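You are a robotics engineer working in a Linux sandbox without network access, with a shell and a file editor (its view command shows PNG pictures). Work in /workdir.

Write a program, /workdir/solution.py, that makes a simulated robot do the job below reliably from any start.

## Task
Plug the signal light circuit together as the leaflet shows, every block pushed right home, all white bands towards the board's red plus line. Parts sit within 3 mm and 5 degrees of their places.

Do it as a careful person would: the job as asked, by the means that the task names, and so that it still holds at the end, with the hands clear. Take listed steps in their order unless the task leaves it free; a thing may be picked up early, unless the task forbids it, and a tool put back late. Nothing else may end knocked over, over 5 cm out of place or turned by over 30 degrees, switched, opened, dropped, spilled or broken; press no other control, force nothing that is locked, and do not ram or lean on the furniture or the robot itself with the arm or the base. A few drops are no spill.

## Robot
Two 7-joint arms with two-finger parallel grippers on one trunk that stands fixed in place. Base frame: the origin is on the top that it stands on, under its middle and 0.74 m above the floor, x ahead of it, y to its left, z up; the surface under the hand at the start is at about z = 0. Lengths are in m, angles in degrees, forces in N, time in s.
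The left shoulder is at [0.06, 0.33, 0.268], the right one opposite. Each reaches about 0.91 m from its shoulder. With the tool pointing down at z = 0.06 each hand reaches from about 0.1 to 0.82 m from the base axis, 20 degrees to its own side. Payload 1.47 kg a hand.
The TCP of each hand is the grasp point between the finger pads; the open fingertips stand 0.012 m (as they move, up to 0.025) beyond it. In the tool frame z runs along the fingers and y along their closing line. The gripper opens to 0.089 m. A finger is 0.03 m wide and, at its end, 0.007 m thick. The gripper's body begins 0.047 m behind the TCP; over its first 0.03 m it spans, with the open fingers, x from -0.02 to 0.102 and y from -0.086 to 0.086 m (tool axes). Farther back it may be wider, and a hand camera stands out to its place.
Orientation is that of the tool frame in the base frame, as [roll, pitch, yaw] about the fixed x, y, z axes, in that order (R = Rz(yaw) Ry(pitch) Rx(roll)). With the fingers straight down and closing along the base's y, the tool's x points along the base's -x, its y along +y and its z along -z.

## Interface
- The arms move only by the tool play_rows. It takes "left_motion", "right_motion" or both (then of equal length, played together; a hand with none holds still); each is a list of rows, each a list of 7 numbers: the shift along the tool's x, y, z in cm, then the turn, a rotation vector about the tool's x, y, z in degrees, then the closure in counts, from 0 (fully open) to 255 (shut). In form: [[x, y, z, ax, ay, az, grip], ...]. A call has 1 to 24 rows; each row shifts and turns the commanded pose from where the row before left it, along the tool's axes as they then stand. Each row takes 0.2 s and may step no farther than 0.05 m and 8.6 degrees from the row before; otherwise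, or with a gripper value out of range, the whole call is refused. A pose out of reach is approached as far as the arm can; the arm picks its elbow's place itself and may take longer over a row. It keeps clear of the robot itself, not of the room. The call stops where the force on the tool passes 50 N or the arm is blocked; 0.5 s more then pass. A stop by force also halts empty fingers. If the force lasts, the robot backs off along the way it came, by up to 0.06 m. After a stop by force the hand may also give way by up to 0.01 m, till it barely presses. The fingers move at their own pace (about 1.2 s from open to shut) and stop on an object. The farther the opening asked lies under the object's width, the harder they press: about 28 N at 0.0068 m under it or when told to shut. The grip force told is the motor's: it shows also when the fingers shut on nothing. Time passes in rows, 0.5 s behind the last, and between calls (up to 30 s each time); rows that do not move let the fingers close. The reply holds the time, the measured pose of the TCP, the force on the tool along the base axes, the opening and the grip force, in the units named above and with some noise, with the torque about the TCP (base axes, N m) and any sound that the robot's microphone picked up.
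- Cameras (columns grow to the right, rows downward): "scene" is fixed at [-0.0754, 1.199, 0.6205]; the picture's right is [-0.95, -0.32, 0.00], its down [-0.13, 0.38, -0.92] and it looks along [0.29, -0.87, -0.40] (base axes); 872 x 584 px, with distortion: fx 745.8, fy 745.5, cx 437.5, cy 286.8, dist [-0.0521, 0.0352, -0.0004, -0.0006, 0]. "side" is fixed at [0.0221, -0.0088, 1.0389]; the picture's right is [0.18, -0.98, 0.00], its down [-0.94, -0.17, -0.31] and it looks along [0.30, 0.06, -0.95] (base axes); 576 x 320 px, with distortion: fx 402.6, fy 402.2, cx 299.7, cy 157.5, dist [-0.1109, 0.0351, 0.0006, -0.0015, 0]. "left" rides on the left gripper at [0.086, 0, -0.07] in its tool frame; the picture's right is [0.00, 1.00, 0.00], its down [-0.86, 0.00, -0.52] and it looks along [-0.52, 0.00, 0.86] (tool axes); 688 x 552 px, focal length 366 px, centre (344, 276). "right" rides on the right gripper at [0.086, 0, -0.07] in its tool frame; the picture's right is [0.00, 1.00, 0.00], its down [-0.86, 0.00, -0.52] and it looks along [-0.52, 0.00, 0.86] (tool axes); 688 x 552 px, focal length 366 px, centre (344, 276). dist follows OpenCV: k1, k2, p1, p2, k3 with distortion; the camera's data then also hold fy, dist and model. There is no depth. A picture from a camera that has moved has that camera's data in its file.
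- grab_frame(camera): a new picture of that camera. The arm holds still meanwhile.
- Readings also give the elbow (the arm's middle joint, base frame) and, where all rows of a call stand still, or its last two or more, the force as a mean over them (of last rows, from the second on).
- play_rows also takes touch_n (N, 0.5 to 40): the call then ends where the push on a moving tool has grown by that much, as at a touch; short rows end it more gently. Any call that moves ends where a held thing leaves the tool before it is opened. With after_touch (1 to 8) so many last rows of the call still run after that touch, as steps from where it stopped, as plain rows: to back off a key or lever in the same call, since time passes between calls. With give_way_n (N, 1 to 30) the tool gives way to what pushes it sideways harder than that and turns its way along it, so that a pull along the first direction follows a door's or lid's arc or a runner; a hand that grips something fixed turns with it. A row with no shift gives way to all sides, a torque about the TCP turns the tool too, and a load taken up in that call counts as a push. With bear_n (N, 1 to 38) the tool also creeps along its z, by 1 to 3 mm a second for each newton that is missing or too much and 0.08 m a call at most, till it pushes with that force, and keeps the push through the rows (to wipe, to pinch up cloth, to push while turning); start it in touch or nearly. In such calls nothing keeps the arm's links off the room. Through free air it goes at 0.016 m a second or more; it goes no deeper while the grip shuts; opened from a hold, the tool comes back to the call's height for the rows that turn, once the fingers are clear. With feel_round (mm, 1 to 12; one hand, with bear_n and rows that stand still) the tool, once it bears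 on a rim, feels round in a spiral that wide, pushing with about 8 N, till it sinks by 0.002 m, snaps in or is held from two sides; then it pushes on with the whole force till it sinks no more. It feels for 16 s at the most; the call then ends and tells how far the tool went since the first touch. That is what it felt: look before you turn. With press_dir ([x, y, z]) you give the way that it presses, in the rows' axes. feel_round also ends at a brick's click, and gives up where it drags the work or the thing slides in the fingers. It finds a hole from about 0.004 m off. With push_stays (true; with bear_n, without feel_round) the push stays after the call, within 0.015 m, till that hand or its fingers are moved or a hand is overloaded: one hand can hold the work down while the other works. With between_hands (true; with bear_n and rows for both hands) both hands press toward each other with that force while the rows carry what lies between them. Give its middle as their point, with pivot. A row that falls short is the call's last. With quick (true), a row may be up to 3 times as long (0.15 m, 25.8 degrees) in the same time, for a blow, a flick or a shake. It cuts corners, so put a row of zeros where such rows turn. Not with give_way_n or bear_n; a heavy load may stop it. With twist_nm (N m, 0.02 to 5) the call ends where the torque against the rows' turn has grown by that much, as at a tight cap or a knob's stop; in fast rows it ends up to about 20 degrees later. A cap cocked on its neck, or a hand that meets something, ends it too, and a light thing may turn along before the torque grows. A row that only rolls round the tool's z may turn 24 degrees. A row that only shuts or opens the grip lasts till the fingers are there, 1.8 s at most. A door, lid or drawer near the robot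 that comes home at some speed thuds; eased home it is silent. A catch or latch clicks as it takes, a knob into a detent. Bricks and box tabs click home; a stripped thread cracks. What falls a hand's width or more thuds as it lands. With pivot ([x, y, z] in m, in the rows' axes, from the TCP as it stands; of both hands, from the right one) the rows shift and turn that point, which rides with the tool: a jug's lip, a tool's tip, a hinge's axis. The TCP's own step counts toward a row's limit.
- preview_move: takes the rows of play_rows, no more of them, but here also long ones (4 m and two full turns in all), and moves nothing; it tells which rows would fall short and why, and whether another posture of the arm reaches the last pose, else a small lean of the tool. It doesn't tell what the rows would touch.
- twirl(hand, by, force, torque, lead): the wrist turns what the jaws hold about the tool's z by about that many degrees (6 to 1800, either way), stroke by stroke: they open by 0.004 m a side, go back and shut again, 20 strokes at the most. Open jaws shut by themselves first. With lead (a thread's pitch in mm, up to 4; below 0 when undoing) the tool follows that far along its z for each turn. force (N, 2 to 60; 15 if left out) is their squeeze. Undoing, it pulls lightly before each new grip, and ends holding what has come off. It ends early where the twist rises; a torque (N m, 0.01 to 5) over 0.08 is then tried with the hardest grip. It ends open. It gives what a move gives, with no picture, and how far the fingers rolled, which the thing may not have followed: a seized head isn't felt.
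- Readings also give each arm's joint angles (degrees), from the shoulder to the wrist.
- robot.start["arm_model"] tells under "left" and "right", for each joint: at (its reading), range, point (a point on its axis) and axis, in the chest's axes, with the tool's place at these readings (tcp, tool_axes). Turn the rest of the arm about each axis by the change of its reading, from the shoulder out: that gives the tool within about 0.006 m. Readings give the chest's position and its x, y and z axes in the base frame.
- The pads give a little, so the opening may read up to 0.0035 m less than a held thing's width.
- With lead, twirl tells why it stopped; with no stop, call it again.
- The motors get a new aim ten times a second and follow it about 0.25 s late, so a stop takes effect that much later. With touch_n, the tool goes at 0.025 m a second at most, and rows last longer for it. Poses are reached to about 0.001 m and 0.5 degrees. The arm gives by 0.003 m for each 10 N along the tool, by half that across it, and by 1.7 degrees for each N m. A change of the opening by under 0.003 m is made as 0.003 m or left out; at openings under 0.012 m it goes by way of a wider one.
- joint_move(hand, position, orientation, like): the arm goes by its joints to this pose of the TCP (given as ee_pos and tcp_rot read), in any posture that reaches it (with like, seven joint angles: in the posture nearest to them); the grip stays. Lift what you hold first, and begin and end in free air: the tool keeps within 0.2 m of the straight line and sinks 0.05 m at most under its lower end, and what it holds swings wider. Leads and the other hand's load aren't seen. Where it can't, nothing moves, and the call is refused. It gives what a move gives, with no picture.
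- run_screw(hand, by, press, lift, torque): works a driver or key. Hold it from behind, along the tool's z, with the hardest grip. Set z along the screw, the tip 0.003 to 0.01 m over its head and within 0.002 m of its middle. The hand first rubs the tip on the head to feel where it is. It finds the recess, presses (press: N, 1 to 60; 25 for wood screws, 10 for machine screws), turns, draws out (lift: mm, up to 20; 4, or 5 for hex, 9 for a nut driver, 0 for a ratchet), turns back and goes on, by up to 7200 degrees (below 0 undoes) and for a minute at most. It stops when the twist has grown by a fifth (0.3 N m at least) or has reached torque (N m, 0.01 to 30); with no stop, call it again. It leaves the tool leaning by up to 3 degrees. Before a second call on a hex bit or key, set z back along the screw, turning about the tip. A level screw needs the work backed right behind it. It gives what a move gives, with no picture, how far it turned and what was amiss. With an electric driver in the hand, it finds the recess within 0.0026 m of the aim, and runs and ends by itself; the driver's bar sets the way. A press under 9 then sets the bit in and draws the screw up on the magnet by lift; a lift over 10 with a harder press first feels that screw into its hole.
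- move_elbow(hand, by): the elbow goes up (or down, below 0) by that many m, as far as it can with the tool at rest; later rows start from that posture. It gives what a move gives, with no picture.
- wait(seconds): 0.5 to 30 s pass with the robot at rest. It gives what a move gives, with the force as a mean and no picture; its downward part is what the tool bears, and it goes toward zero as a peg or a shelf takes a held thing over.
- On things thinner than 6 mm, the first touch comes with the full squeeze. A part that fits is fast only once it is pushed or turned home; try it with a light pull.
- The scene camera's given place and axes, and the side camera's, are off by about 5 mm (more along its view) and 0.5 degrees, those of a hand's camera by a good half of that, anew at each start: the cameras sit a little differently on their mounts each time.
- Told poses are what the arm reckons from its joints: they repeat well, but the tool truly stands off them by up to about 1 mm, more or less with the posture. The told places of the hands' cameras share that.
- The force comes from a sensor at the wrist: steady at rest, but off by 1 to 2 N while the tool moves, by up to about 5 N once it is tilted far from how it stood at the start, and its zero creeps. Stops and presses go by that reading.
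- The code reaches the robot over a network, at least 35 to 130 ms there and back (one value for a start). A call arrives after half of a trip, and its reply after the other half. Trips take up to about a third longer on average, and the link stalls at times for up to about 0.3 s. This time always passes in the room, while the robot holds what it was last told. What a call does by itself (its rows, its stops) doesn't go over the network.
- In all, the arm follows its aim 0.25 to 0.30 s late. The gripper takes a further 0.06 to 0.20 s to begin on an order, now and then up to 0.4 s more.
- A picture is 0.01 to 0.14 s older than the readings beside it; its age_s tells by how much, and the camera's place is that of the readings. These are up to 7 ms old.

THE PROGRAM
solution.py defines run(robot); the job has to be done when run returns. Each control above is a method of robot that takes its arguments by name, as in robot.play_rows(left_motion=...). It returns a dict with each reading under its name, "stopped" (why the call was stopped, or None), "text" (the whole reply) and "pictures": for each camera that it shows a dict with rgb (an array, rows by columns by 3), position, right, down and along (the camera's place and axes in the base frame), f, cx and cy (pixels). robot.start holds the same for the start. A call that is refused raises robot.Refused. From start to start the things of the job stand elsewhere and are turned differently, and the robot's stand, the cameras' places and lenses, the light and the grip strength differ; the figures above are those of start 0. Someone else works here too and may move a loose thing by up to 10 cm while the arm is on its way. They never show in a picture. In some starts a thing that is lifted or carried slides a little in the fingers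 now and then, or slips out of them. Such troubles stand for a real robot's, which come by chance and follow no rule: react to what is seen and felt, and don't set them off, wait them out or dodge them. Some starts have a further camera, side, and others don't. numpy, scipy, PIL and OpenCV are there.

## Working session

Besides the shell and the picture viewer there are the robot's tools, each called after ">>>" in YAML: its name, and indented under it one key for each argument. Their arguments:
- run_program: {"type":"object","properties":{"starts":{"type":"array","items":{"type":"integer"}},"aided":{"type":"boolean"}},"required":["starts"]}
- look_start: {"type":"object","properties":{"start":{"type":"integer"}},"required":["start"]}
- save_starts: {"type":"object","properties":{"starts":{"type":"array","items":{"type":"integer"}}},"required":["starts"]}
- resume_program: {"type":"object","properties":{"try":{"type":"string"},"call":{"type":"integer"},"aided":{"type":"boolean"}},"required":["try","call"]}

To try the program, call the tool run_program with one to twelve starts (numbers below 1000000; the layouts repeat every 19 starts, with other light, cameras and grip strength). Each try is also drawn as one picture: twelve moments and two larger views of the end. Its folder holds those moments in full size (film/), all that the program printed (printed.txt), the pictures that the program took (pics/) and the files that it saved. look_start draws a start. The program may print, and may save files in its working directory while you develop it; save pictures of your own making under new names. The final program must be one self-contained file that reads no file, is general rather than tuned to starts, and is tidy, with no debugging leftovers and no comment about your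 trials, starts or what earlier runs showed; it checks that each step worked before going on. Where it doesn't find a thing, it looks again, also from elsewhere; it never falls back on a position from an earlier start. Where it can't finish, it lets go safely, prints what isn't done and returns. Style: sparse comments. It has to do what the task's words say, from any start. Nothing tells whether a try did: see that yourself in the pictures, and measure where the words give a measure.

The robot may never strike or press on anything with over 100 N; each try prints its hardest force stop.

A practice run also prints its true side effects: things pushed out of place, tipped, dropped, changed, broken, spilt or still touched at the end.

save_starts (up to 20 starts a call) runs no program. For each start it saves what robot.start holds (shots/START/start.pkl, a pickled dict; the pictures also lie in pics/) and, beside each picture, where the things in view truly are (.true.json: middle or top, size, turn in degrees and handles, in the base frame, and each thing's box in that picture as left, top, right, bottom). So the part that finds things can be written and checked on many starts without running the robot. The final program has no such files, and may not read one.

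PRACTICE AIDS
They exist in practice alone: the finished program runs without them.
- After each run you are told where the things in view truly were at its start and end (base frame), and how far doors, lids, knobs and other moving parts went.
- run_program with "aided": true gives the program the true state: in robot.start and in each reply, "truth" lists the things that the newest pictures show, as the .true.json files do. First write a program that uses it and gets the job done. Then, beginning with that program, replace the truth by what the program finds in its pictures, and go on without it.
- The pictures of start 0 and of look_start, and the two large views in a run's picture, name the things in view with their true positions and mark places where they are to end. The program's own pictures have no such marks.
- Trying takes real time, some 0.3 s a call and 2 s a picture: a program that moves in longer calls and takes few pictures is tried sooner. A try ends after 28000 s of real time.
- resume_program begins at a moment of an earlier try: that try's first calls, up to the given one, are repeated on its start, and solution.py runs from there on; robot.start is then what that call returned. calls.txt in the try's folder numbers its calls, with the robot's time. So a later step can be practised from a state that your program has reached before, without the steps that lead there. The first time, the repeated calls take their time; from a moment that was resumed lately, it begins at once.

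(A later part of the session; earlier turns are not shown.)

```bash
cd /workdir && cat src/00_base.py src/10_arm.py src/20_motion.py
```

```text
"""Plugs the signal light circuit together.

Blocks that stand in a rack are taken from above. Blocks that lie on their side are
taken by their ends and passed to the other hand, which then holds them upright.
"""
import itertools
import math
from collections import namedtuple

import cv2
import numpy as np
from scipy.optimize import least_squares
from scipy.spatial.transform import Rotation

HANDS = ("left", "right")
OTHER = {"left": "right", "right": "left"}
SIDE = {"left": 1.0, "right": -1.0}
MM = 0.001


# ---------------------------------------------------------------- poses

def unit(v):
    v = np.asarray(v, float)
    return v / np.linalg.norm(v, axis=-1, keepdims=True)


def pose(position=(0, 0, 0), axes=None):
    T = np.eye(4)
    T[:3, 3] = position
    if axes is not None:
        T[:3, :3] = axes
    return T


def shift(x=0.0, y=0.0, z=0.0):
    return pose((x, y, z))


def turn(axis, degrees):
    return pose(axes=Rotation.from_euler(axis, degrees, degrees=True).as_matrix())


def flat_pose(x, y, z, yaw):
    return shift(x, y, z) @ turn("z", yaw)


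def twist(v):
    """Poses from rows of a shift (m) and a rotation vector (rad)."""
    v = np.asarray(v, float)
    T = np.zeros(v.shape[:-1] + (4, 4))
    T[..., :3, :3] = Rotation.from_rotvec(v[..., 3:]).as_matrix()
    T[..., :3, 3] = v[..., :3]
    T[..., 3, 3] = 1
    return T


def inverse(T):
    return np.linalg.inv(T)


def apply(T, points):
    return points @ np.swapaxes(T[..., :3, :3], -1, -2) + T[..., None, :3, 3]


def rotvec(R):
    return Rotation.from_matrix(R).as_rotvec()


def gap(A, B):
    """Distance (m) and angle (degrees) between two poses."""
    angle = np.linalg.norm(rotvec(A[:3, :3].T @ B[:3, :3]))
    return np.linalg.norm(A[:3, 3] - B[:3, 3]), math.degrees(angle)


def grid(*axes):
    return np.stack(np.meshgrid(*axes, indexing="ij"), -1).reshape(-1, len(axes))


class Box:
    def __init__(self, frame, low, high):
        low, high = np.asarray(low, float), np.asarray(high, float)
        self.frame = frame @ pose((low + high) / 2)
        self.half = (high - low) / 2

    def distance(self, points):
        d = np.abs((points - self.frame[:3, 3]) @ self.frame[:3, :3]) - self.half
        return np.linalg.norm(np.maximum(d, 0), axis=-1) + np.minimum(d.max(-1), 0)

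    def moved(self, T):
        return Box(T @ self.frame, -self.half, self.half)

    def corners(self):
        return apply(self.frame, grid(*[(-h, h) for h in self.half]))

    def skin(self, step):
        points = grid(*[np.linspace(-h, h, max(2, int(2 * h / step) + 2)) for h in self.half])
        return apply(self.frame, points[(np.abs(points) > self.half - 1e-9).any(1)])


TOOL_DOWN = pose(axes=np.diag([-1.0, 1.0, -1.0]))


# ---------------------------------------------------------------- the arms

FULL_WIDTH = 0.088
CAMERA_MOUNT = pose((0.086, 0, -0.07), Rotation.from_matrix(
    [[0, -0.8557, -0.5175], [1, 0, 0], [0, -0.5175, 0.8557]]).as_matrix())

# Walls and shelf, each as near as the robot may stand to them.
ROOM = [Box(pose(), (-1, -1, -0.1), (1, 1, 0)),
        Box(pose(), (0.63, -1, 0), (1, 1, 1)),
        Box(pose(), (-1, -1, 0), (1, -0.60, 1)),
        Box(pose(), (0.34, -1, 0.605), (1, 1, 1))]
STAND = [Box(pose(), (-0.05, -0.05, 0), (0.05, 0.05, 0.05)),
         Box(pose(), (-0.12, -0.028, 0.05), (0.076, 0.028, 0.109)),
         Box(shift(z=0.1) @ turn("y", -15), (-0.02, -0.02, 0), (0.02, 0.02, 0.8))]
FEET = [Box(flat_pose(0.06, side * 0.33, 0, yaw), (-r, -0.42 * r, 0), (r, 0.42 * r, high))
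        for side in (-1, 1) for yaw in (0, 45, 90, 135) for r, high in ((0.064, 0.012), (0.047, 0.2))]


class Trouble(Exception):
    """A step did not work and has to be planned afresh."""


class NoWay(Trouble):
    """An arm cannot get to a place."""


def tip_depth(width):
    """How far the fingertips stand beyond the TCP; the fingers swing on 55 mm links."""
    return math.sqrt(0.055 ** 2 - (width / 2 - 0.009) ** 2) - 0.030


def gripper_boxes(width):
    w, tip = width / 2, tip_depth(width)
    boxes = []
    for half_turn in (0, 180):
        F = turn("z", half_turn)
        boxes += [Box(F, (-0.0155, w, tip - 0.041), (0.0155, w + 0.007, tip)),
                  Box(F, (-0.009, w, tip - 0.045), (0.009, w + 0.0115, tip - 0.007)),
                  Box(F, (-0.016, w + 0.003, tip - 0.075), (0.016, w + 0.021, tip - 0.035)),
                  Box(F, (-0.008, w, tip - 0.075), (0.008, w + 0.033, tip - 0.045)),
                  Box(F, (-0.008, w, tip - 0.100), (0.008, 0.057 + 0.7 * w, tip - 0.060))]
    return boxes + [Box(pose(), (-0.029, -0.055, -0.09), (0.029, 0.055, -0.045)),
                    Box(pose(), (-0.037, -0.052, -0.16), (0.037, 0.052, -0.09)),
                    Box(pose(), (-0.059, -0.017, -0.12), (-0.03, 0.017, -0.08)),
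                    Box(pose(), (0.03, -0.006, -0.125), (0.09, 0.006, -0.085)),
                    Box(pose(), (0.08, -0.013, -0.098), (0.113, 0.013, -0.064))]


def gripper_balls(width):
    w, tip = width / 2, tip_depth(width)
    balls = [(0.097, 0, -0.081, 0.020), (0.062, 0, -0.105, 0.016), (-0.043, 0, -0.1, 0.027),
             (0, 0, -0.165, 0.050)]
    for s in (-1, 1):
        balls += [(s * 0.008, t * (w + 0.005), tip - z, 0.010) for t in (-1, 1) for z in (0.008, 0.026)]
        balls += [(0, s * (w + 0.012), tip - 0.045, 0.017), (0, s * (0.043 + 0.7 * w), tip - 0.075, 0.017),
                  (0, s * 0.027, -0.072, 0.033), (0, s * 0.018, -0.122, 0.040)]
    return np.array(balls)


class Arm:
    """Kinematics, bulk and present state of one arm."""

    def __init__(self, name, start):
        model, chest = start["arm_model"][name], np.array(start["chest position"])
        self.name = name
        self.zero = np.radians(model["at"])
        self.limits = np.radians(model["range"])
        self.points, self.axes = np.array(model["point"]) + chest, unit(model["axis"])
        self.home = pose(np.array(model["tcp"]) + chest,
                         Rotation.from_matrix(np.array(model["tool_axes"]).T).as_matrix())
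        self.skew = np.cross(np.eye(3), self.axes[:, None])
        self.links, self.balls = self.bulk()
        self.camera_error, self.gains = pose(), np.ones(3)
        self.closure = 0
        self.block = self.grip = self.hold = None
        self.read(start)
        self.aim = self.pose
        camera = start["pictures"][name]
        axes = Rotation.from_matrix(np.array([camera[key] for key in ("right", "down", "along")]).T).as_matrix()
        self.mount = inverse(self.pose) @ pose(camera["position"], axes)

    def read(self, reply):
        def get(key):
            return np.array(reply[f"{self.name}_{key}"], float)
        self.pose = pose(get("ee_pos"), Rotation.from_euler("xyz", get("tcp_rot"), degrees=True).as_matrix())
        self.q = np.radians(get("joint angles"))
        self.force = get("contact_force")
        self.width = float(get("gripper_width"))

    @property
    def load(self):
        """Balls in the tool's frame that cover the block in the hand."""
        return None if self.block is None else self.block.balls(self.hold)

    def held_boxes(self):
        return [] if self.block is None else [box.moved(self.pose @ self.hold) for box in self.block.shape.boxes]

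    def bulk(self):
        """Balls that cover the links, placed as the arm stands at the start."""
        shoulder, elbow, wrist, flange = self.points[[1, 3, 4, 6]]
        a2, a4, a6 = self.axes[[1, 3, 5]] * SIDE[self.name] * np.array([[-1], [1], [1]])
        up, along = unit(self.points[2] - shoulder), self.home[:3, 2]
        fore = self.axes[4] * np.sign(self.axes[4] @ (wrist - elbow))
        knee, knuckle = wrist - fore * ((wrist - elbow) @ fore), flange - 0.097 * along
        rows = [(0, shoulder - (0, 0, h), 0.048) for h in (0.23, 0.19, 0.15, 0.11, 0.07)]
        rows += [(1, shoulder, 0.050), (1, shoulder + 0.05 * a2, 0.046)]
        rows += [(2, shoulder + a * a2 + b * up, 0.047)
                 for a, b in ((0.095, 0), (0.095, 0.06), (0.09, 0.12), (0.04, 0.125), (0, 0.135), (0, 0.19))]
        rows += [(3, (elbow + shoulder + 0.19 * up) / 2, 0.046), (3, elbow, 0.050)]
        rows += [(4, elbow + 0.07 * a4, 0.048)]
        rows += [(4, knee + a * a4 + b * fore, 0.047) for a, b in ((0.07, 0.03), (0.04, 0.08), (0, 0.12), (0, 0.17))]
        rows += [(5, wrist + a * a6 - b * fore, 0.041) for a, b in ((0.025, 0.115), (0.05, 0.06), (0.05, 0), (0, 0))]
        rows += [(6, (wrist + knuckle) / 2, 0.043), (6, knuckle, 0.043), (6, knuckle + 0.045 * along, 0.042)]
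        return np.array([r[0] for r in rows]), np.array([[*r[1], r[2]] for r in rows])

    def frames(self, Q):
        angle = (Q - self.zero)[..., None, None]
        joint = np.tile(np.eye(4), Q.shape + (1, 1))
        joint[..., :3, :3] += np.sin(angle) * self.skew + (1 - np.cos(angle)) * (self.skew @ self.skew)
        joint[..., :3, 3] = self.points - np.einsum("njab,jb->nja", joint[..., :3, :3], self.points)
        frames = np.tile(np.eye(4), (len(Q), 8, 1, 1))
        for j in range(7):
            frames[:, j + 1] = frames[:, j] @ joint[:, j]
        return frames

    def tool(self, Q):
        return self.frames(Q)[:, 7] @ self.home

    def solve(self, goal, seeds, steps=40):
        """Joint angles near the seeds that reach the goal, and which of them do."""
        Q, margin = seeds.copy(), np.radians([8, 8, 8, 3, 8, 8, 7])
        low, high = self.limits[:, 0] + margin, self.limits[:, 1] - margin
        free = np.ones(Q.shape)
        for _ in range(steps):
            F = self.frames(Q)
            T = F[:, 7] @ self.home
            error = np.hstack([goal[..., :3, 3] - T[:, :3, 3],
                               0.3 * rotvec(goal[..., :3, :3] @ T[:, :3, :3].transpose(0, 2, 1))])
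            done = np.abs(error).max(1) < 1e-4
            if done.all():
                break
            axes = np.einsum("njab,jb->nja", F[:, :7, :3, :3], self.axes)
            points = np.einsum("njab,jb->nja", F[:, :7, :3, :3], self.points) + F[:, :7, :3, 3]
            J = np.concatenate([np.cross(axes, T[:, None, :3, 3] - points), 0.3 * axes], 2)
            Jf = J * free[..., None]
            step = (Jf @ np.linalg.solve(J.transpose(0, 2, 1) @ Jf + 2e-4 * np.eye(6), error[..., None]))[..., 0]
            Q += step * np.minimum(1, 0.4 / (np.abs(step).max(1, keepdims=True) + 1e-9))
            free = np.where((Q < low) | (Q > high), 0.02, 1.0)
            Q = np.clip(Q, low, high)
        return Q, done

    def within(self, Q):
        return np.clip(Q, self.limits[:, 0] + 0.15, self.limits[:, 1] - 0.15)

    def leg(self, q):
        """As much of the straight joint move to q as keeps the tool near a straight line."""
        t = np.linspace(0, 1, 15)[:, None]
        for share in (1, 0.6, 0.45, 0.3):
            end = q if share == 1 else self.q + share * (q - self.q)
            tips = self.tool(self.q + t * (end - self.q))[:, :3, 3]
            bow = np.linalg.norm(tips - tips[0] - t * (tips[-1] - tips[0]), axis=1).max()
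            if bow < 0.15 and tips[:, 2].min() > min(tips[0, 2], tips[-1, 2]) - 0.035:
                break
        return end

    def seeds(self, goal):
        wrist = goal[:3, 3] - 0.25 * goal[:3, 2] - self.points[0]
        heading = math.atan2(wrist[1], wrist[0]) * self.axes[0, 2]
        rows = [(heading - swing, 0.0, swing, 2.3, roll, bend, spin)
                for swing in (0, -0.45, 0.45, -0.9, 0.9)
                for roll, bend in ((0, 1.0), (1.2, 0.9), (-1.2, 0.9))
                for spin in (-2.2, 0, 2.2)]
        return np.vstack([rows, self.q])

    def strain(self, Q):
        """How far postures are from an easy one, with the elbow up and every joint well inside its range."""
        room = np.minimum(Q - self.limits[:, 0], self.limits[:, 1] - Q)
        return (0.5 * Q[:, 2] ** 2 + 0.15 * Q[:, 4] ** 2 + 0.2 * Q[:, 1] ** 2
                + 3 * (np.maximum(0, 0.4 - room) ** 2).sum(1) + 4 * np.maximum(0, 0.45 - Q[:, 5]) ** 2)

    def body(self, Q, width=None, load=None):
        """Centres (per posture) and radii of all balls, and the link that each belongs to."""
        F = self.frames(Q)
        hand = gripper_balls(self.width if width is None else width)
        if load is not None:
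            hand = np.vstack([hand, load])
        arm = apply(F[:, self.links], self.balls[:, None, :3])[:, :, 0]
        return (np.concatenate([arm, apply(F[:, 7] @ self.home, hand[:, :3])], 1),
                np.r_[self.balls[:, 3], hand[:, 3]], np.r_[self.links, np.full(len(hand), 7)])

    def clearance(self, Q, boxes, other=None, width=None, load=None, fingers=True):
        """The least gap of each posture to the boxes, to the other arm's balls and to the arm itself."""
        centres, radii, links = self.body(Q, width, load)
        moving = (links >= 2) & (fingers | (radii > 0.018))
        c, r = centres[:, moving], radii[moving]
        least = np.min([(box.distance(c) - r).min(1) for box in boxes], 0)
        if other is not None:
            least = np.minimum(least, ball_gap(c, r, other[0], other[1]))
        for outer, inner in ((links >= 5, links <= 2), (links == 7, links == 4)):
            own = ball_gap(centres[:, outer], radii[outer], centres[:, inner], radii[inner])
            least = np.minimum(least, own)
        return least


def box_gaps(tools, parts, boxes):
    """For each tool pose, the gap from each of the tool's parts to the nearest box, by separating axes."""
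    halves, sizes = np.array([box.half for box in boxes])[:, None], np.array([part.half for part in parts])
    relative = inverse(np.array([box.frame for box in boxes])) @ tools[:, None]
    R, centres = relative[..., :3, :3], apply(relative, np.array([part.frame[:3, 3] for part in parts]))
    theirs = np.abs(centres) - halves - sizes @ np.abs(R).swapaxes(-1, -2)
    ours = np.abs(centres @ R) - sizes - halves @ np.abs(R)
    return np.maximum(theirs, ours).max(-1).min(1)


def gripper_gap(tools, width, boxes):
    """The gripper's least gap to the boxes, with a further margin round all but the fingers."""
    margins = np.array([0, 0, 2, 2, 2] * 2 + [5] * 5) * MM
    return (box_gaps(tools, gripper_boxes(width), boxes) - margins).min(1)


def ball_gap(a, ra, b, rb):
    square = (a ** 2).sum(-1)[:, :, None] + (b ** 2).sum(-1)[:, None] - 2 * a @ b.transpose(0, 2, 1)
    return (np.sqrt(np.maximum(square, 0)) - ra[:, None] - rb).min((1, 2))


# ---------------------------------------------------------------- moving

FOLDED = np.array([0, -0.6, 0, 2.45, 0, 1.25, 0])
# Hands travel above all that may stand on the table, wherever it has got to.
CLUTTER = Box(pose(), (-1, -1, 0), (1, 1, 0.074))
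TRAVEL_HEIGHT = 0.098
Way = namedtuple("Way", "cost poses postures")


class Mover:
    """Moves the arms clear of the room, of each other and of the boxes that obstacles() gives."""

    def __init__(self, robot, obstacles):
        self.robot, self.obstacles = robot, obstacles
        self.arms = {name: Arm(name, robot.start) for name in HANDS}
        self.random = np.random.default_rng(0)
        self.text = ""

    def other(self, arm):
        return self.arms[OTHER[arm.name]]

    def note(self, reply):
        self.text = reply["text"]
        for arm in self.arms.values():
            arm.read(reply)
        return reply["stopped"]

    def rest(self):
        self.note(self.robot.wait(seconds=0.5))

    def play(self, arm, rows, **options):
        rows = [[float(v) for v in row] + [arm.closure] for row in rows]
        return self.note(self.robot.play_rows(**{arm.name + "_motion": rows}, **options))

    def set_width(self, arm, width):
        arm.closure = 255 if width <= 0 else int(np.clip(round((0.0893 - width) / 0.000352), 0, 255))
        self.play(arm, [np.zeros(6)])

    def slide(self, arm, goal, step=0.03, **options):
        """Go straight to the goal. Returns whether the tool got there."""
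        begin = arm.aim
        distance, angle = gap(begin, goal)
        count = max(1, math.ceil(distance / step), math.ceil(angle / 8))
        move, spin = (goal[:3, 3] - begin[:3, 3]) / count, rotvec(begin[:3, :3].T @ goal[:3, :3]) / count
        rows = [np.r_[100 * move @ begin[:3, :3] @ Rotation.from_rotvec(spin * k).as_matrix(), np.degrees(spin)]
                for k in range(count)]
        stopped = None
        while rows and not stopped:
            stopped, rows = self.play(arm, rows[:24], **options), rows[24:]
        if stopped and "row's line" in stopped and distance > 0:
            way = unit(move)
            arm.aim = pose(begin[:3, 3] + way * ((arm.pose[:3, 3] - begin[:3, 3]) @ way), goal[:3, :3])
        elif stopped or "short" in self.text:
            arm.aim = arm.pose
        else:
            arm.aim = goal
        return arm.aim is goal

    def must_slide(self, arm, goal, step=0.03, **options):
        if not self.slide(arm, goal, step, **options):
            raise Trouble(f"the {arm.name} hand did not get to its goal")

    def creep_to(self, arm, goal, **options):
        """Slide to the goal and take out what the arm then still misses it by."""
        self.must_slide(arm, goal, **options)
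        for _ in range(2):
            if gap(arm.pose, goal)[0] > 0.0005:
                self.must_slide(arm, pose(0.8 * (goal - arm.pose)[:3, 3]) @ arm.aim)

    def bulk_of(self, arm, q=None):
        return arm.body((arm.q if q is None else q)[None], load=arm.load)

    def foot_of(self, arm):
        return arm.balls[None, arm.links == 0, :3], arm.balls[arm.links == 0, 3]

    def boxes(self):
        return ROOM + STAND + self.obstacles()

    def postures(self, arm, goal, boxes, other=None, width=None, load=None, least=0.008):
        """Postures that reach the goal clear of everything, best first, with their costs."""
        Q, done = arm.solve(goal, arm.seeds(goal))
        Q = Q[done]
        if not len(Q):
            return Q, np.zeros(0)
        clear = arm.clearance(Q, boxes, other, width, load)
        cost = arm.strain(Q) + 30 * np.maximum(0, 0.035 - clear) + 0.03 * np.abs(Q - arm.q).max(1)
        order = [i for i in np.argsort(cost) if clear[i] > least]
        return Q[order], cost[order]

    def reach(self, arm, poses, width, load=None):
        """The cost and postures of the easiest way to slide through these poses, or None."""
        boxes, foot = self.boxes(), self.foot_of(self.other(arm))
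        Q, cost = self.postures(arm, poses[0], boxes, foot, width, load)
        chain, cost = [Q[:8]], cost[:8]
        for goal in poses[1:]:
            if np.isfinite(cost).any():
                Q, done = arm.solve(goal, chain[-1])
                done &= (arm.clearance(Q, boxes, foot, width, fingers=False) > 0.004) & (np.abs(Q - chain[-1]).max(1) < 0.7)
                chain, cost = chain + [Q], np.where(done, cost + 0.3 * arm.strain(Q), np.inf)
        if np.isfinite(cost).any():
            return Way(cost.min(), poses, [Q[cost.argmin()] for Q in chain])
        return None

    def route(self, arm, goal):
        """Postures between which straight joint moves are free, or None."""
        boxes, other = self.boxes() + [CLUTTER], self.bulk_of(self.other(arm))

        def clear(Q):
            return arm.clearance(Q, boxes, other, load=arm.load)

        def free(a, b):
            Q = np.linspace(a, b, int(np.abs(b - a).max() / 0.05) + 3)
            gaps = clear(Q)
            run = np.r_[0, np.cumsum(np.linalg.norm(np.diff(arm.tool(Q)[:, :3, 3], axis=0), axis=1))]
            need = np.minimum(0.018, np.minimum(gaps[0] + 0.1 * run, gaps[-1] + 0.1 * (run[-1] - run)) - 0.003)
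            return bool((gaps > need).all())

        if free(arm.q, goal):
            return [goal]
        ends = np.array([arm.q, goal])
        raised, done = arm.solve(shift(z=0.07) @ arm.tool(ends), ends)
        mix = self.random.random((150, 1))
        vias = ends[0] + mix * (ends[1] - ends[0])
        vias[:, 1:6] += self.random.random((150, 1)) * (FOLDED - vias)[:, 1:6]
        vias += self.random.normal(size=vias.shape) * np.linspace(0.05, 0.5, 150)[:, None]
        vias = np.vstack([raised[done], arm.within(vias)])
        vias = vias[clear(vias) > np.minimum(0.03, np.r_[clear(raised)[done] - MM, np.ones(150)])]
        length = np.linalg.norm(vias[:, None] - ends, axis=2).sum(1)
        first, last = [], []
        for via in vias[np.argsort(length)][:70]:
            out, back = free(arm.q, via), free(via, goal)
            if out and back:
                return [via, goal]
            first += [via] * out
            last += [via] * back
        pairs = sorted(itertools.product(first, last), key=lambda p: np.abs(p[0] - p[1]).sum())
        return next(([a, b, goal] for a, b in pairs[:100] if free(a, b)), None)

    def travel(self, arm, goal, q):
        """Go by the joints to a pose in free air. Returns whether there was a way."""
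        way = self.route(arm, q)
        for _ in range(10):
            if way is None:
                break
            end = arm.leg(way[0])
            arrived = end is q
            if not self.swing(arm, goal if arrived else arm.tool(end[None])[0], end):
                break
            if arrived:
                return True
            if np.abs(arm.q - end).max() > 0.06:
                way = self.route(arm, q)
            elif end is way[0]:
                way = way[1:]
        return False

    def swing(self, arm, goal, q):
        try:
            stopped = self.note(self.robot.joint_move(
                hand=arm.name, position=goal[:3, 3].tolist(), like=np.degrees(q).tolist(),
                orientation=Rotation.from_matrix(goal[:3, :3]).as_euler("xyz", degrees=True).tolist()))
        except self.robot.Refused:
            return False
        arm.aim = arm.pose if stopped else goal
        if stopped:
            raise Trouble(f"the {arm.name} arm was stopped on its way")
        return True

    def make_room(self, arm, Q, wanted=0.05):
        """Fold the other arm back, by as little as will do, out of the way of these postures."""
        other = self.other(arm)
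        centres, radii, links = arm.body(np.array(Q), load=arm.load)
        centres, radii = centres[:, links > 0].reshape(1, -1, 3), np.tile(radii[links > 0], len(Q))

        def room(P):
            theirs, sizes, parts = other.body(P, load=other.load)
            return ball_gap(theirs[:, parts > 1], sizes[parts > 1], centres, radii)

        if room(other.q[None])[0] > wanted:
            return
        rests = np.radians(self.random.uniform((-70, -75, -25, 75, -10, 45, 0), (45, -20, 25, 155, 10, 110, 0), (300, 7)))
        rests[:, 6] = other.q[6]
        rests = other.within(rests)
        rests = rests[other.clearance(rests, self.boxes() + [CLUTTER], self.bulk_of(arm), load=other.load) > 0.03]
        cost = np.linalg.norm(rests - other.q, axis=1) + 60 * np.maximum(0, wanted + 0.04 - room(rests))
        for q in rests[np.argsort(cost)[:4]]:
            if self.travel(other, other.tool(q[None])[0], q):
                return

    def visit(self, arm, goal, q=None, then=()):
        """Travel to the goal, with the other arm clear of it and of the postures that follow."""
        options = [] if q is None else [q]
        options += list(self.postures(arm, goal, self.boxes(), self.foot_of(self.other(arm)), load=arm.load)[0][:3])
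        for q in options:
            self.make_room(arm, [q, *then])
            if self.travel(arm, goal, q):
                return
            self.make_room(arm, np.linspace(arm.q, q, 5), 0.08)
            if self.travel(arm, goal, q):
                return
        raise NoWay(f"the {arm.name} arm found no way")
```

```bash
cd /workdir && cat src/30_shapes.py src/35_view.py
```

```text
# ---------------------------------------------------------------- what the things look like

# Hue (degrees), saturation and value: each range fades out over the margin that follows it.
COLOURS = {"red": ((-15, 8, 6), (0.45, 1, 0.15), (45, 255, 20)),
           "orange": ((19, 34, 4), (0.60, 1, 0.10), (50, 255, 20)),
           "yellow": ((41, 60, 4), (0.62, 1, 0.10), (50, 255, 20)),
           "green": ((105, 160, 20), (0.35, 1, 0.15), (35, 255, 15)),
           "purple": ((265, 305, 15), (0.30, 1, 0.12), (35, 255, 15)),
           "sky": ((190, 216, 12), (0.22, 1, 0.14), (30, 255, 15)),
           "navy": ((205, 235, 12), (0.32, 1, 0.14), (35, 255, 15)),
           "beige": ((33, 52, 10), (0.22, 0.55, 0.10), (60, 255, 25)),
           "white": ((0, 360, 1), (0, 0.13, 0.09), (110, 255, 35)),
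           "paper": ((0, 360, 1), (0, 0.22, 0.08), (70, 255, 25)),
           "black": ((0, 360, 1), (0, 0.22, 0.14), (0, 75, 25)),
           "metal": ((0, 360, 1), (0, 0.18, 0.10), (70, 255, 30))}
CHANNEL = {name: k for k, name in enumerate(COLOURS)}
EDGE_WAYS = 8


class Shape:
    """Sample points on the faces and edges of a thing. A part is (colour, low, high, round axis), in mm."""

    def __init__(self, parts, step, mark=0):
        self.boxes = [Box(pose(), np.array(low) * MM, np.array(high) * MM) for _, low, high, _ in parts]
        self.cores = [np.array([b.frame[:3, 3] + s * b.half * (1 if axis is None else
                                                                np.where(np.arange(3) == axis, 1, 0.75))
                                for s in (-1, 1)]) for b, (*_, axis) in zip(self.boxes, parts)]
        rows = []
        for k, (box, (colour, *_, axis)) in enumerate(zip(self.boxes, parts)):
            pitch = min(step * MM, max(box.half.min(), 0.45 * step * MM))
            faces = self.box_faces(box.half, pitch) if axis is None else self.rod_faces(box.half, axis, pitch)
            groups = [(*face, CHANNEL[colour]) for face in faces]
            if axis is None:
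                groups += [(*edge, -1) for edge in self.box_edges(box.half, 0.8 * step * MM)]
            rows += [np.c_[p + box.frame[:3, 3], np.broadcast_to(d, p.shape), np.tile((size, channel, k), (len(p), 1))]
                     for p, d, size, channel in groups]
        rows = np.vstack(rows)
        inside = [((rows[:, :3] > low) & (rows[:, :3] < high)).all(1) for low, high in self.cores]
        rows = rows[~np.any(inside, 0)].astype(np.float32)
        self.points, self.ways, self.sizes = rows[:, :3], rows[:, 3:6], rows[:, 6]
        self.channel, self.part = rows[:, 7].astype(int), rows[:, 8].astype(int)
        self.edge = self.channel < 0
        self.mark, self.mark_colour = mark, parts[mark][0]
        self.middle = self.boxes[0].frame[:3, 3]
        self.mark_middle = self.boxes[mark].frame[:3, 3]
        corners = np.vstack([box.corners() for box in self.boxes])
        self.bounds, self.top = Box(pose(), corners.min(0), corners.max(0)), corners[:, 2].max()

    @staticmethod
    def cells(half, pitch):
        count = max(1, round(2 * half / pitch))
        return (np.arange(count) + 0.5) * 2 * half / count - half

    def box_faces(self, half, pitch):
        for axis, sign in itertools.product(range(3), (-1, 1)):
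            points = grid(*[[sign * (h + 1e-4)] if a == axis else self.cells(h, pitch) for a, h in enumerate(half)])
            yield points, sign * np.eye(3)[axis], 4e6 * half.prod() / half[axis] / len(points)

    def box_edges(self, half, pitch):
        for axis in range(3):
            along = self.cells(half[axis], pitch)
            points = grid(*[along if a == axis else [-h - 1e-4, h + 1e-4] for a, h in enumerate(half)])
            yield points, np.eye(3)[axis], min(2.5, half.min() / MM / 2) * 2 * half[axis] / MM / len(along)

    def rod_faces(self, half, axis, pitch):
        radius, along = half[axis - 1], self.cells(half[axis], pitch)
        count = max(6, round(2 * math.pi * radius / pitch))
        for angle in np.arange(count) * 2 * math.pi / count:
            normal = np.roll([0, math.cos(angle), math.sin(angle)], axis)
            area = 4e6 * math.pi * radius * half[axis] / count / len(along)
            yield radius * normal + np.outer(along, np.eye(3)[axis]), normal, area
        for points, normal, area in self.box_faces(half, pitch):
            if normal[axis]:
                yield points[np.linalg.norm(np.delete(points, axis, 1), axis=1) < radius], normal, area


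def block_parts(kind):
    """The parts of a block and the one to look for; z = 0 under the body, the band towards +y."""
    colour, *_ = kind.split()
    paint = {"resistor": "beige", "link": "purple", "fuse": "white", "battery": "orange"}.get(
        kind, "black" if "button" in kind else colour)
    height = 18 if kind == "battery" else 22
    parts = [(paint, (-10.5, -18, 0), (10.5, 18, height), None)]
    if kind == "battery":
        parts += [(paint, (-8.8, -16.3, 18), (8.8, 10.2, 64), None)]
    elif kind == "resistor":
        parts += [("sky", (-3.3, -9, 22.2), (3.3, 9, 28.8), 1)]
    elif kind == "fuse":
        parts += [("metal", (-3, -11.5, 22), (3, 11.5, 29), None)]
    elif kind == "link":
        parts += [("metal", (-1.6, -11, 26.8), (1.6, 11, 30), None)]
    elif "button" in kind:
        parts += [(colour, (-6.5, -6.5, 25), (6.5, 6.5, 29), 2), ("metal", (-8, -8, 22), (8, 8, 25), 2)]
    else:
        parts += [(colour, (-5, -5, 22), (5, 5, 35.7), 2)]
    if banded(kind):
        parts += [("white", (-10.7, 10.5, 0.36 * height), (10.7, 18.2, height + 0.2), None)]
    parts += [("metal", (-1.7, y - 1.7, -15), (1.7, y + 1.7, 0), None) for y in (-9.5, 9.5)]
    return parts, int(kind in ("resistor", "battery") or "button" in kind)


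def banded(kind):
    return kind == "battery" or "light" in kind


# The leaflet's steps: which block goes where on the board, whose y points to the red line.
COLUMNS, ROWS = (-0.096, -0.026, 0.035, 0.096), (0.052, 0.0, -0.052)
CIRCUIT = [(kind, x, y)
           for x, colour in zip(COLUMNS[1:], ("green", "red", "yellow"))
           for kind, y in zip((colour + " light", "resistor", colour + " button"), ROWS)]
CIRCUIT += [(kind, COLUMNS[0], y) for kind, y in zip(("link", "fuse", "battery"), ROWS)]
KINDS = [kind for kind, _, _ in CIRCUIT]
BLOCKS = {kind: Shape(parts, 3.0, mark) for kind in KINDS for parts, mark in [block_parts(kind)]}

BOARD_TOP, RACK_TOP = 0.028, 0.022
RACK_SLOTS = grid((-0.032, 0.032), (-0.058, 0, 0.058))
# The frames of the board and the racks lie on their tops.
FIXTURES = {"board": Shape([("white", (-135, -100, -28), (135, 100, 0), None)], 7),
            "black": Shape([("black", (-64, -92, -22), (64, 92, 0), None)], 5),
            "navy": Shape([("navy", (-64, -92, -22), (64, 92, 0), None)], 5)}
PRINT_STEP = 0.0004
LANDMARKS = np.vstack([grid(COLUMNS, [y + d for y in ROWS for d in (-0.0095, 0.0095)]),
                       grid(COLUMNS, (-0.0798, 0.0798)), [(-0.118, 0.0798)]])


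def print_darkness(x, y):
    """How dark the board's print is at these places on it."""
    def bar(cx, cy, wide, high):
        return np.maximum(np.abs(x - cx) - wide / 2, np.abs(y - cy) - high / 2)

    def ink(distance):
        return np.clip(0.5 - distance / 0.0006, 0, 1)

    layers = [ink(bar(0, s * 0.0798, 0.193, 0.0023)) * 0.75 for s in (-1, 1)]
    layers += [ink(bar(-0.118, *size)) * 0.75
               for size in ((0.0798, 0.02, 0.004), (0.0798, 0.004, 0.02), (-0.0798, 0.02, 0.004))]
    for cx in COLUMNS:
        layers += [ink(bar(cx, s * cy, 0.0015, high)) * 0.8
                   for s in (-1, 1) for cy, high in ((0.0705, 0.018), (0.026, 0.033))]
        for cy in ROWS:
            layers += [ink(np.abs(bar(cx, cy, 0.0235, 0.0385)) - 0.0003) * 0.5]
            layers += [ink(np.hypot(x - cx, y - cy - d) - 0.0025) for d in (-0.0095, 0.0095)]
    return np.max(layers, 0).astype(np.float32)


def patch(centre, reach, step):
    """A square raster of points (x, y, 0) round the centre, y by rows."""
    side = np.arange(-round(reach / step), round(reach / step) + 1) * step
    x, y = np.meshgrid(centre[0] + side, centre[1] + side)
    return np.stack([x, y, 0 * x], -1)


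PRINTS = [print_darkness(*patch(mark, 0.0068, PRINT_STEP)[..., :2].transpose(2, 0, 1)) for mark in LANDMARKS]


# ---------------------------------------------------------------- seeing

def colour_table():
    """For each 6-bit RGB value, how well it fits each colour."""
    rgb = (grid(*[np.arange(64) * 4 + 2] * 3)[None] / 255).astype(np.float32)
    hue, saturation, value = cv2.cvtColor(rgb, cv2.COLOR_RGB2HSV)[0].T
    saturation, value = saturation * value / (value + 0.02), 255 * value
    table = []
    for (h0, h1, fade), *ranges in COLOURS.values():
        fit = np.clip(1 - (np.abs((hue - (h0 + h1) / 2 + 180) % 360 - 180) - (h1 - h0) / 2) / fade, 0, 1)
        for level, (low, high, fade) in zip((saturation, value), ranges):
            fit *= np.clip(1 - np.maximum(low - level, level - high) / fade, 0, 1)
        table.append(fit)
    return np.array(table, np.float32)


COLOUR_TABLE = colour_table()


def blocked(points, eye, low, high):
    """Which points a box hides from the eye; all in the box's axes."""
    ray = 1 / (eye - points + 1e-9)
    a, b = (low - points) * ray, (high - points) * ray
    enter, leave = np.minimum(a, b).max(-1), np.maximum(a, b).min(-1)
    return (leave > np.maximum(enter, 0)) & (enter < 1)


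class View:
    """A picture of a hand's camera, as maps of colour fit, colour evidence and edge evidence."""

    def __init__(self, picture, arm, screens=()):
        self.arm, self.screens = arm, list(screens)
        self.told, self.opening = arm.pose @ arm.mount, arm.width
        self.f, self.centre = float(picture["f"]), np.array([picture["cx"], picture["cy"]], np.float32) - 0.5
        self.picture = picture["rgb"]
        self.develop()

    def develop(self):
        rgb = cv2.GaussianBlur((self.picture * self.arm.gains).clip(0, 255).astype(np.uint8), (0, 0), 0.6)
        self.grey = rgb[..., 1].copy()
        self.height, self.width = self.grey.shape
        self.open = self.past_fingers()
        r, g, b = (rgb.astype(np.int32) >> 2).transpose(2, 0, 1)
        fits = COLOUR_TABLE[:, r * 4096 + g * 64 + b] * self.open
        around = (int(self.f * 0.08 / max(self.told[2, 3] - 0.02, 0.1)),) * 2
        share = cv2.blur(self.open, around) + 1e-3
        maps = [fit - 0.4 - 0.6 * cv2.blur(fit, around) / share for fit in fits]
        light = np.log(cv2.GaussianBlur(rgb.astype(np.float32), (0, 0), 0.6) + 25)
        dx, dy = (cv2.Sobel(light, -1, *way, scale=1 / 8) for way in ((1, 0), (0, 1)))
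        xx, xy, yy = (cv2.transform(product, np.full((1, 3), 1 / 3)) for product in (dx * dx, dx * dy, dy * dy))
        for angle in np.arange(EDGE_WAYS) * math.pi / EDGE_WAYS:
            c, s = math.cos(angle), math.sin(angle)
            along, across = c * c * xx + 2 * c * s * xy + s * s * yy, s * s * xx - 2 * c * s * xy + c * c * yy
            strength = np.sqrt(np.maximum(across - 2 * along, 0))
            maps.append(1.25 * strength / (strength + 0.035) - 0.25)
        self.fits = (255 * fits).astype(np.uint8)
        self.maps = (127.5 * np.array(maps) * self.open + 128).clip(0, 255).astype(np.uint8)

    @property
    def pose(self):
        return self.told @ self.arm.camera_error

    def past_fingers(self):
        mask = np.zeros((self.height, self.width), np.uint8)
        mask[2:-22, 2:-2] = 1
        eye = inverse(self.arm.mount @ self.arm.camera_error)
        for box in gripper_boxes(self.opening)[:10]:
            points = apply(eye, box.skin(0.01))
            corners = self.pixels(points[points[:, 2] > 0.02])
            if len(corners):
                hull = cv2.convexHull(corners.astype(np.int32))
                cv2.fillConvexPoly(mask, hull, 0)
                cv2.polylines(mask, [hull], True, 0, 5)
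        return mask.astype(np.float32)

    def pixels(self, seen):
        return seen[..., :2] * (self.f / np.maximum(seen[..., 2:], 1e-3)) + self.centre

    def project(self, points):
        return self.pixels(apply(inverse(self.pose), points))

    def ray(self, pixel):
        return self.pose[:3, :3] @ np.r_[(pixel - self.centre) / self.f, 1]

    def sample(self, stack, pixels, channel=0):
        u = pixels[..., 0].clip(0, self.width - 1)
        v = pixels[..., 1].clip(0, self.height - 1) + self.height * channel
        u, v = (np.atleast_2d(a).astype(np.float32) for a in (u, v))
        return cv2.remap(stack.reshape(-1, self.width), u, v, cv2.INTER_LINEAR).reshape(pixels.shape[:-1])

    def shows(self, points, screens=()):
        """Which of these points the picture shows, past the fingers and the boxes."""
        seen = self.sample(self.open, self.project(points)) > 0.9
        for box in [*self.screens, *screens]:
            local = inverse(box.frame)
            seen &= ~blocked(apply(local, points), apply(local, self.pose[None, :3, 3]), MM - box.half, box.half - MM)
        return seen

    def sight(self, shape, poses, pick=slice(None)):
        """For each pose, the weight of the shape's points in the picture and the map to read for them."""
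        relative = (inverse(self.pose) @ poses).astype(np.float32)
        eye = inverse(relative)[:, None, :3, 3]
        points, ways, edge = shape.points[pick], shape.ways[pick], shape.edge[pick]
        back = eye - points
        facing = (back * ways).sum(-1) / np.sqrt((back * back).sum(-1))
        weight = shape.sizes[pick] * np.where(edge, np.sqrt(np.maximum(1 - facing ** 2, 0)), np.maximum(facing, 0))
        for low, high in shape.cores[:2]:
            weight *= ~blocked(points, eye, low.astype(np.float32), high.astype(np.float32))
        run = self.pixels(apply(relative, points + MM * ways)) - self.pixels(apply(relative, points))
        way = np.round(np.arctan2(run[..., 1], run[..., 0]) * EDGE_WAYS / math.pi).astype(int) % EDGE_WAYS
        return weight, np.where(edge, len(COLOURS) + way, shape.channel[pick])

    def evidence(self, points, poses, channel):
        pixels = self.pixels(apply((inverse(self.pose) @ poses).astype(np.float32), points))
        return (self.sample(self.maps, pixels, channel).astype(np.float32) - 128) / 127.5

    def clear_of(self, board, mark, screens):
        return self.shows(apply(board, patch(mark, 0.006, 0.006).reshape(-1, 3)), screens).all()

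    def landmarks(self, board, reach, screens=()):
        """The board's printed marks that are found within reach of their places, and their pixels."""
        found = []
        for mark, template in zip(LANDMARKS, PRINTS):
            area = apply(board, patch(mark, 0.0068 + reach, PRINT_STEP))
            if not self.clear_of(board, mark, screens):
                continue
            match = cv2.matchTemplate(-self.sample(self.grey, self.project(area)).astype(np.float32),
                                      template, cv2.TM_CCOEFF_NORMED)
            _, best, _, (u, v) = cv2.minMaxLoc(match)
            if best > 0.75 and 0 < min(u, v) and max(u, v) < len(match) - 1:
                peak = [k + (a - c) / (2 * (a - 2 * b + c) - 1e-9)
                        for k, (a, b, c) in ((u, match[v, u - 1:u + 2]), (v, match[v - 1:v + 2, u]))]
                place = np.r_[mark + (np.array(peak) - (len(match) - 1) / 2) * PRINT_STEP, 0]
                found.append((*mark, 0, *self.project(apply(board, place[None]))[0]))
        return np.array(found).reshape(-1, 5)


def exposed(shape, view, T, screens):
    weight, channel = (a[0] for a in view.sight(shape, T[None]))
    whole = weight.sum()
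    keep = np.flatnonzero(weight > 0)
    keep = keep[view.shows(apply(T, shape.points[keep]), screens)]
    return keep, weight[keep], channel[keep], whole


def refine(shape, views, T, spread, axes=None, screens=(), rounds=6, count=120):
    """The pose near T that fits the pictures best. The spread, in mm and degrees, is 0 for what stays."""
    random = np.random.default_rng(1)
    pivot = pose(apply(T, shape.middle[None])[0], axes)
    scale = np.asarray(spread) * np.repeat([MM, math.pi / 180], 3)
    mean, width = np.zeros(6), np.eye(6)
    for k in range(rounds):
        if k % 3 == 0:
            seen = [(view, *exposed(shape, view, pivot @ twist(mean * scale) @ inverse(pivot) @ T, screens))
                    for view in views]
        steps = mean + np.vstack([np.zeros(6), random.normal(size=(count, 6)) @ width])
        poses = pivot @ twist(steps * scale) @ inverse(pivot) @ T
        scores = -2.0 * (steps ** 2 * (scale > 0)).sum(1)
        for view, keep, weight, channel, _ in seen:
            if len(keep):
                scores += view.evidence(shape.points[keep], poses, channel) @ weight
        best = steps[np.argsort(-scores)[:count // 10]]
        mean = np.average(best, 0, np.linspace(1, 0.2, len(best)))
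        width = np.linalg.cholesky(np.cov(best.T) + 0.15 * width.T @ width + 1e-6 * np.eye(6)).T
    return pivot @ twist(mean * scale) @ inverse(pivot) @ T


class Match:
    """How well a shape at a pose agrees with pictures."""

    def __init__(self, shape, views, T, screens=()):
        self.pose, self.score, self.shown = T, 0.0, 0.0
        sums, weights = np.zeros((2, len(shape.boxes) + 1))
        for view in views:
            keep, weight, channel, whole = exposed(shape, view, T, screens)
            if not len(keep):
                continue
            evidence = view.evidence(shape.points[keep], T[None], channel)[0]
            fit = view.sample(view.fits, view.project(apply(T, shape.points[keep])), shape.channel[keep].clip(0)) / 255
            group = np.where(shape.edge[keep], len(shape.boxes), shape.part[keep])
            sums += np.bincount(group, weight * np.where(shape.edge[keep], evidence, fit), len(sums))
            weights += np.bincount(group, weight, len(sums))
            self.score += float(evidence @ weight)
            self.shown += weight.sum() / whole
        self.body, self.edges = sums[[0, -1]] / (weights[[0, -1]] + 1e-6)
        self.mark = (sums[shape.mark] + 8) / (weights[shape.mark] + 16)
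        self.rate = self.score / (weights.sum() + 1e-6)

    @property
    def likely(self):
        return self.shown > 0.5 and self.edges > 0.24 and self.body > 0.4 and self.mark > 0.25

    @property
    def sure(self):
        return self.likely and self.edges > 0.36 and self.body > 0.65 and self.mark > 0.38
```

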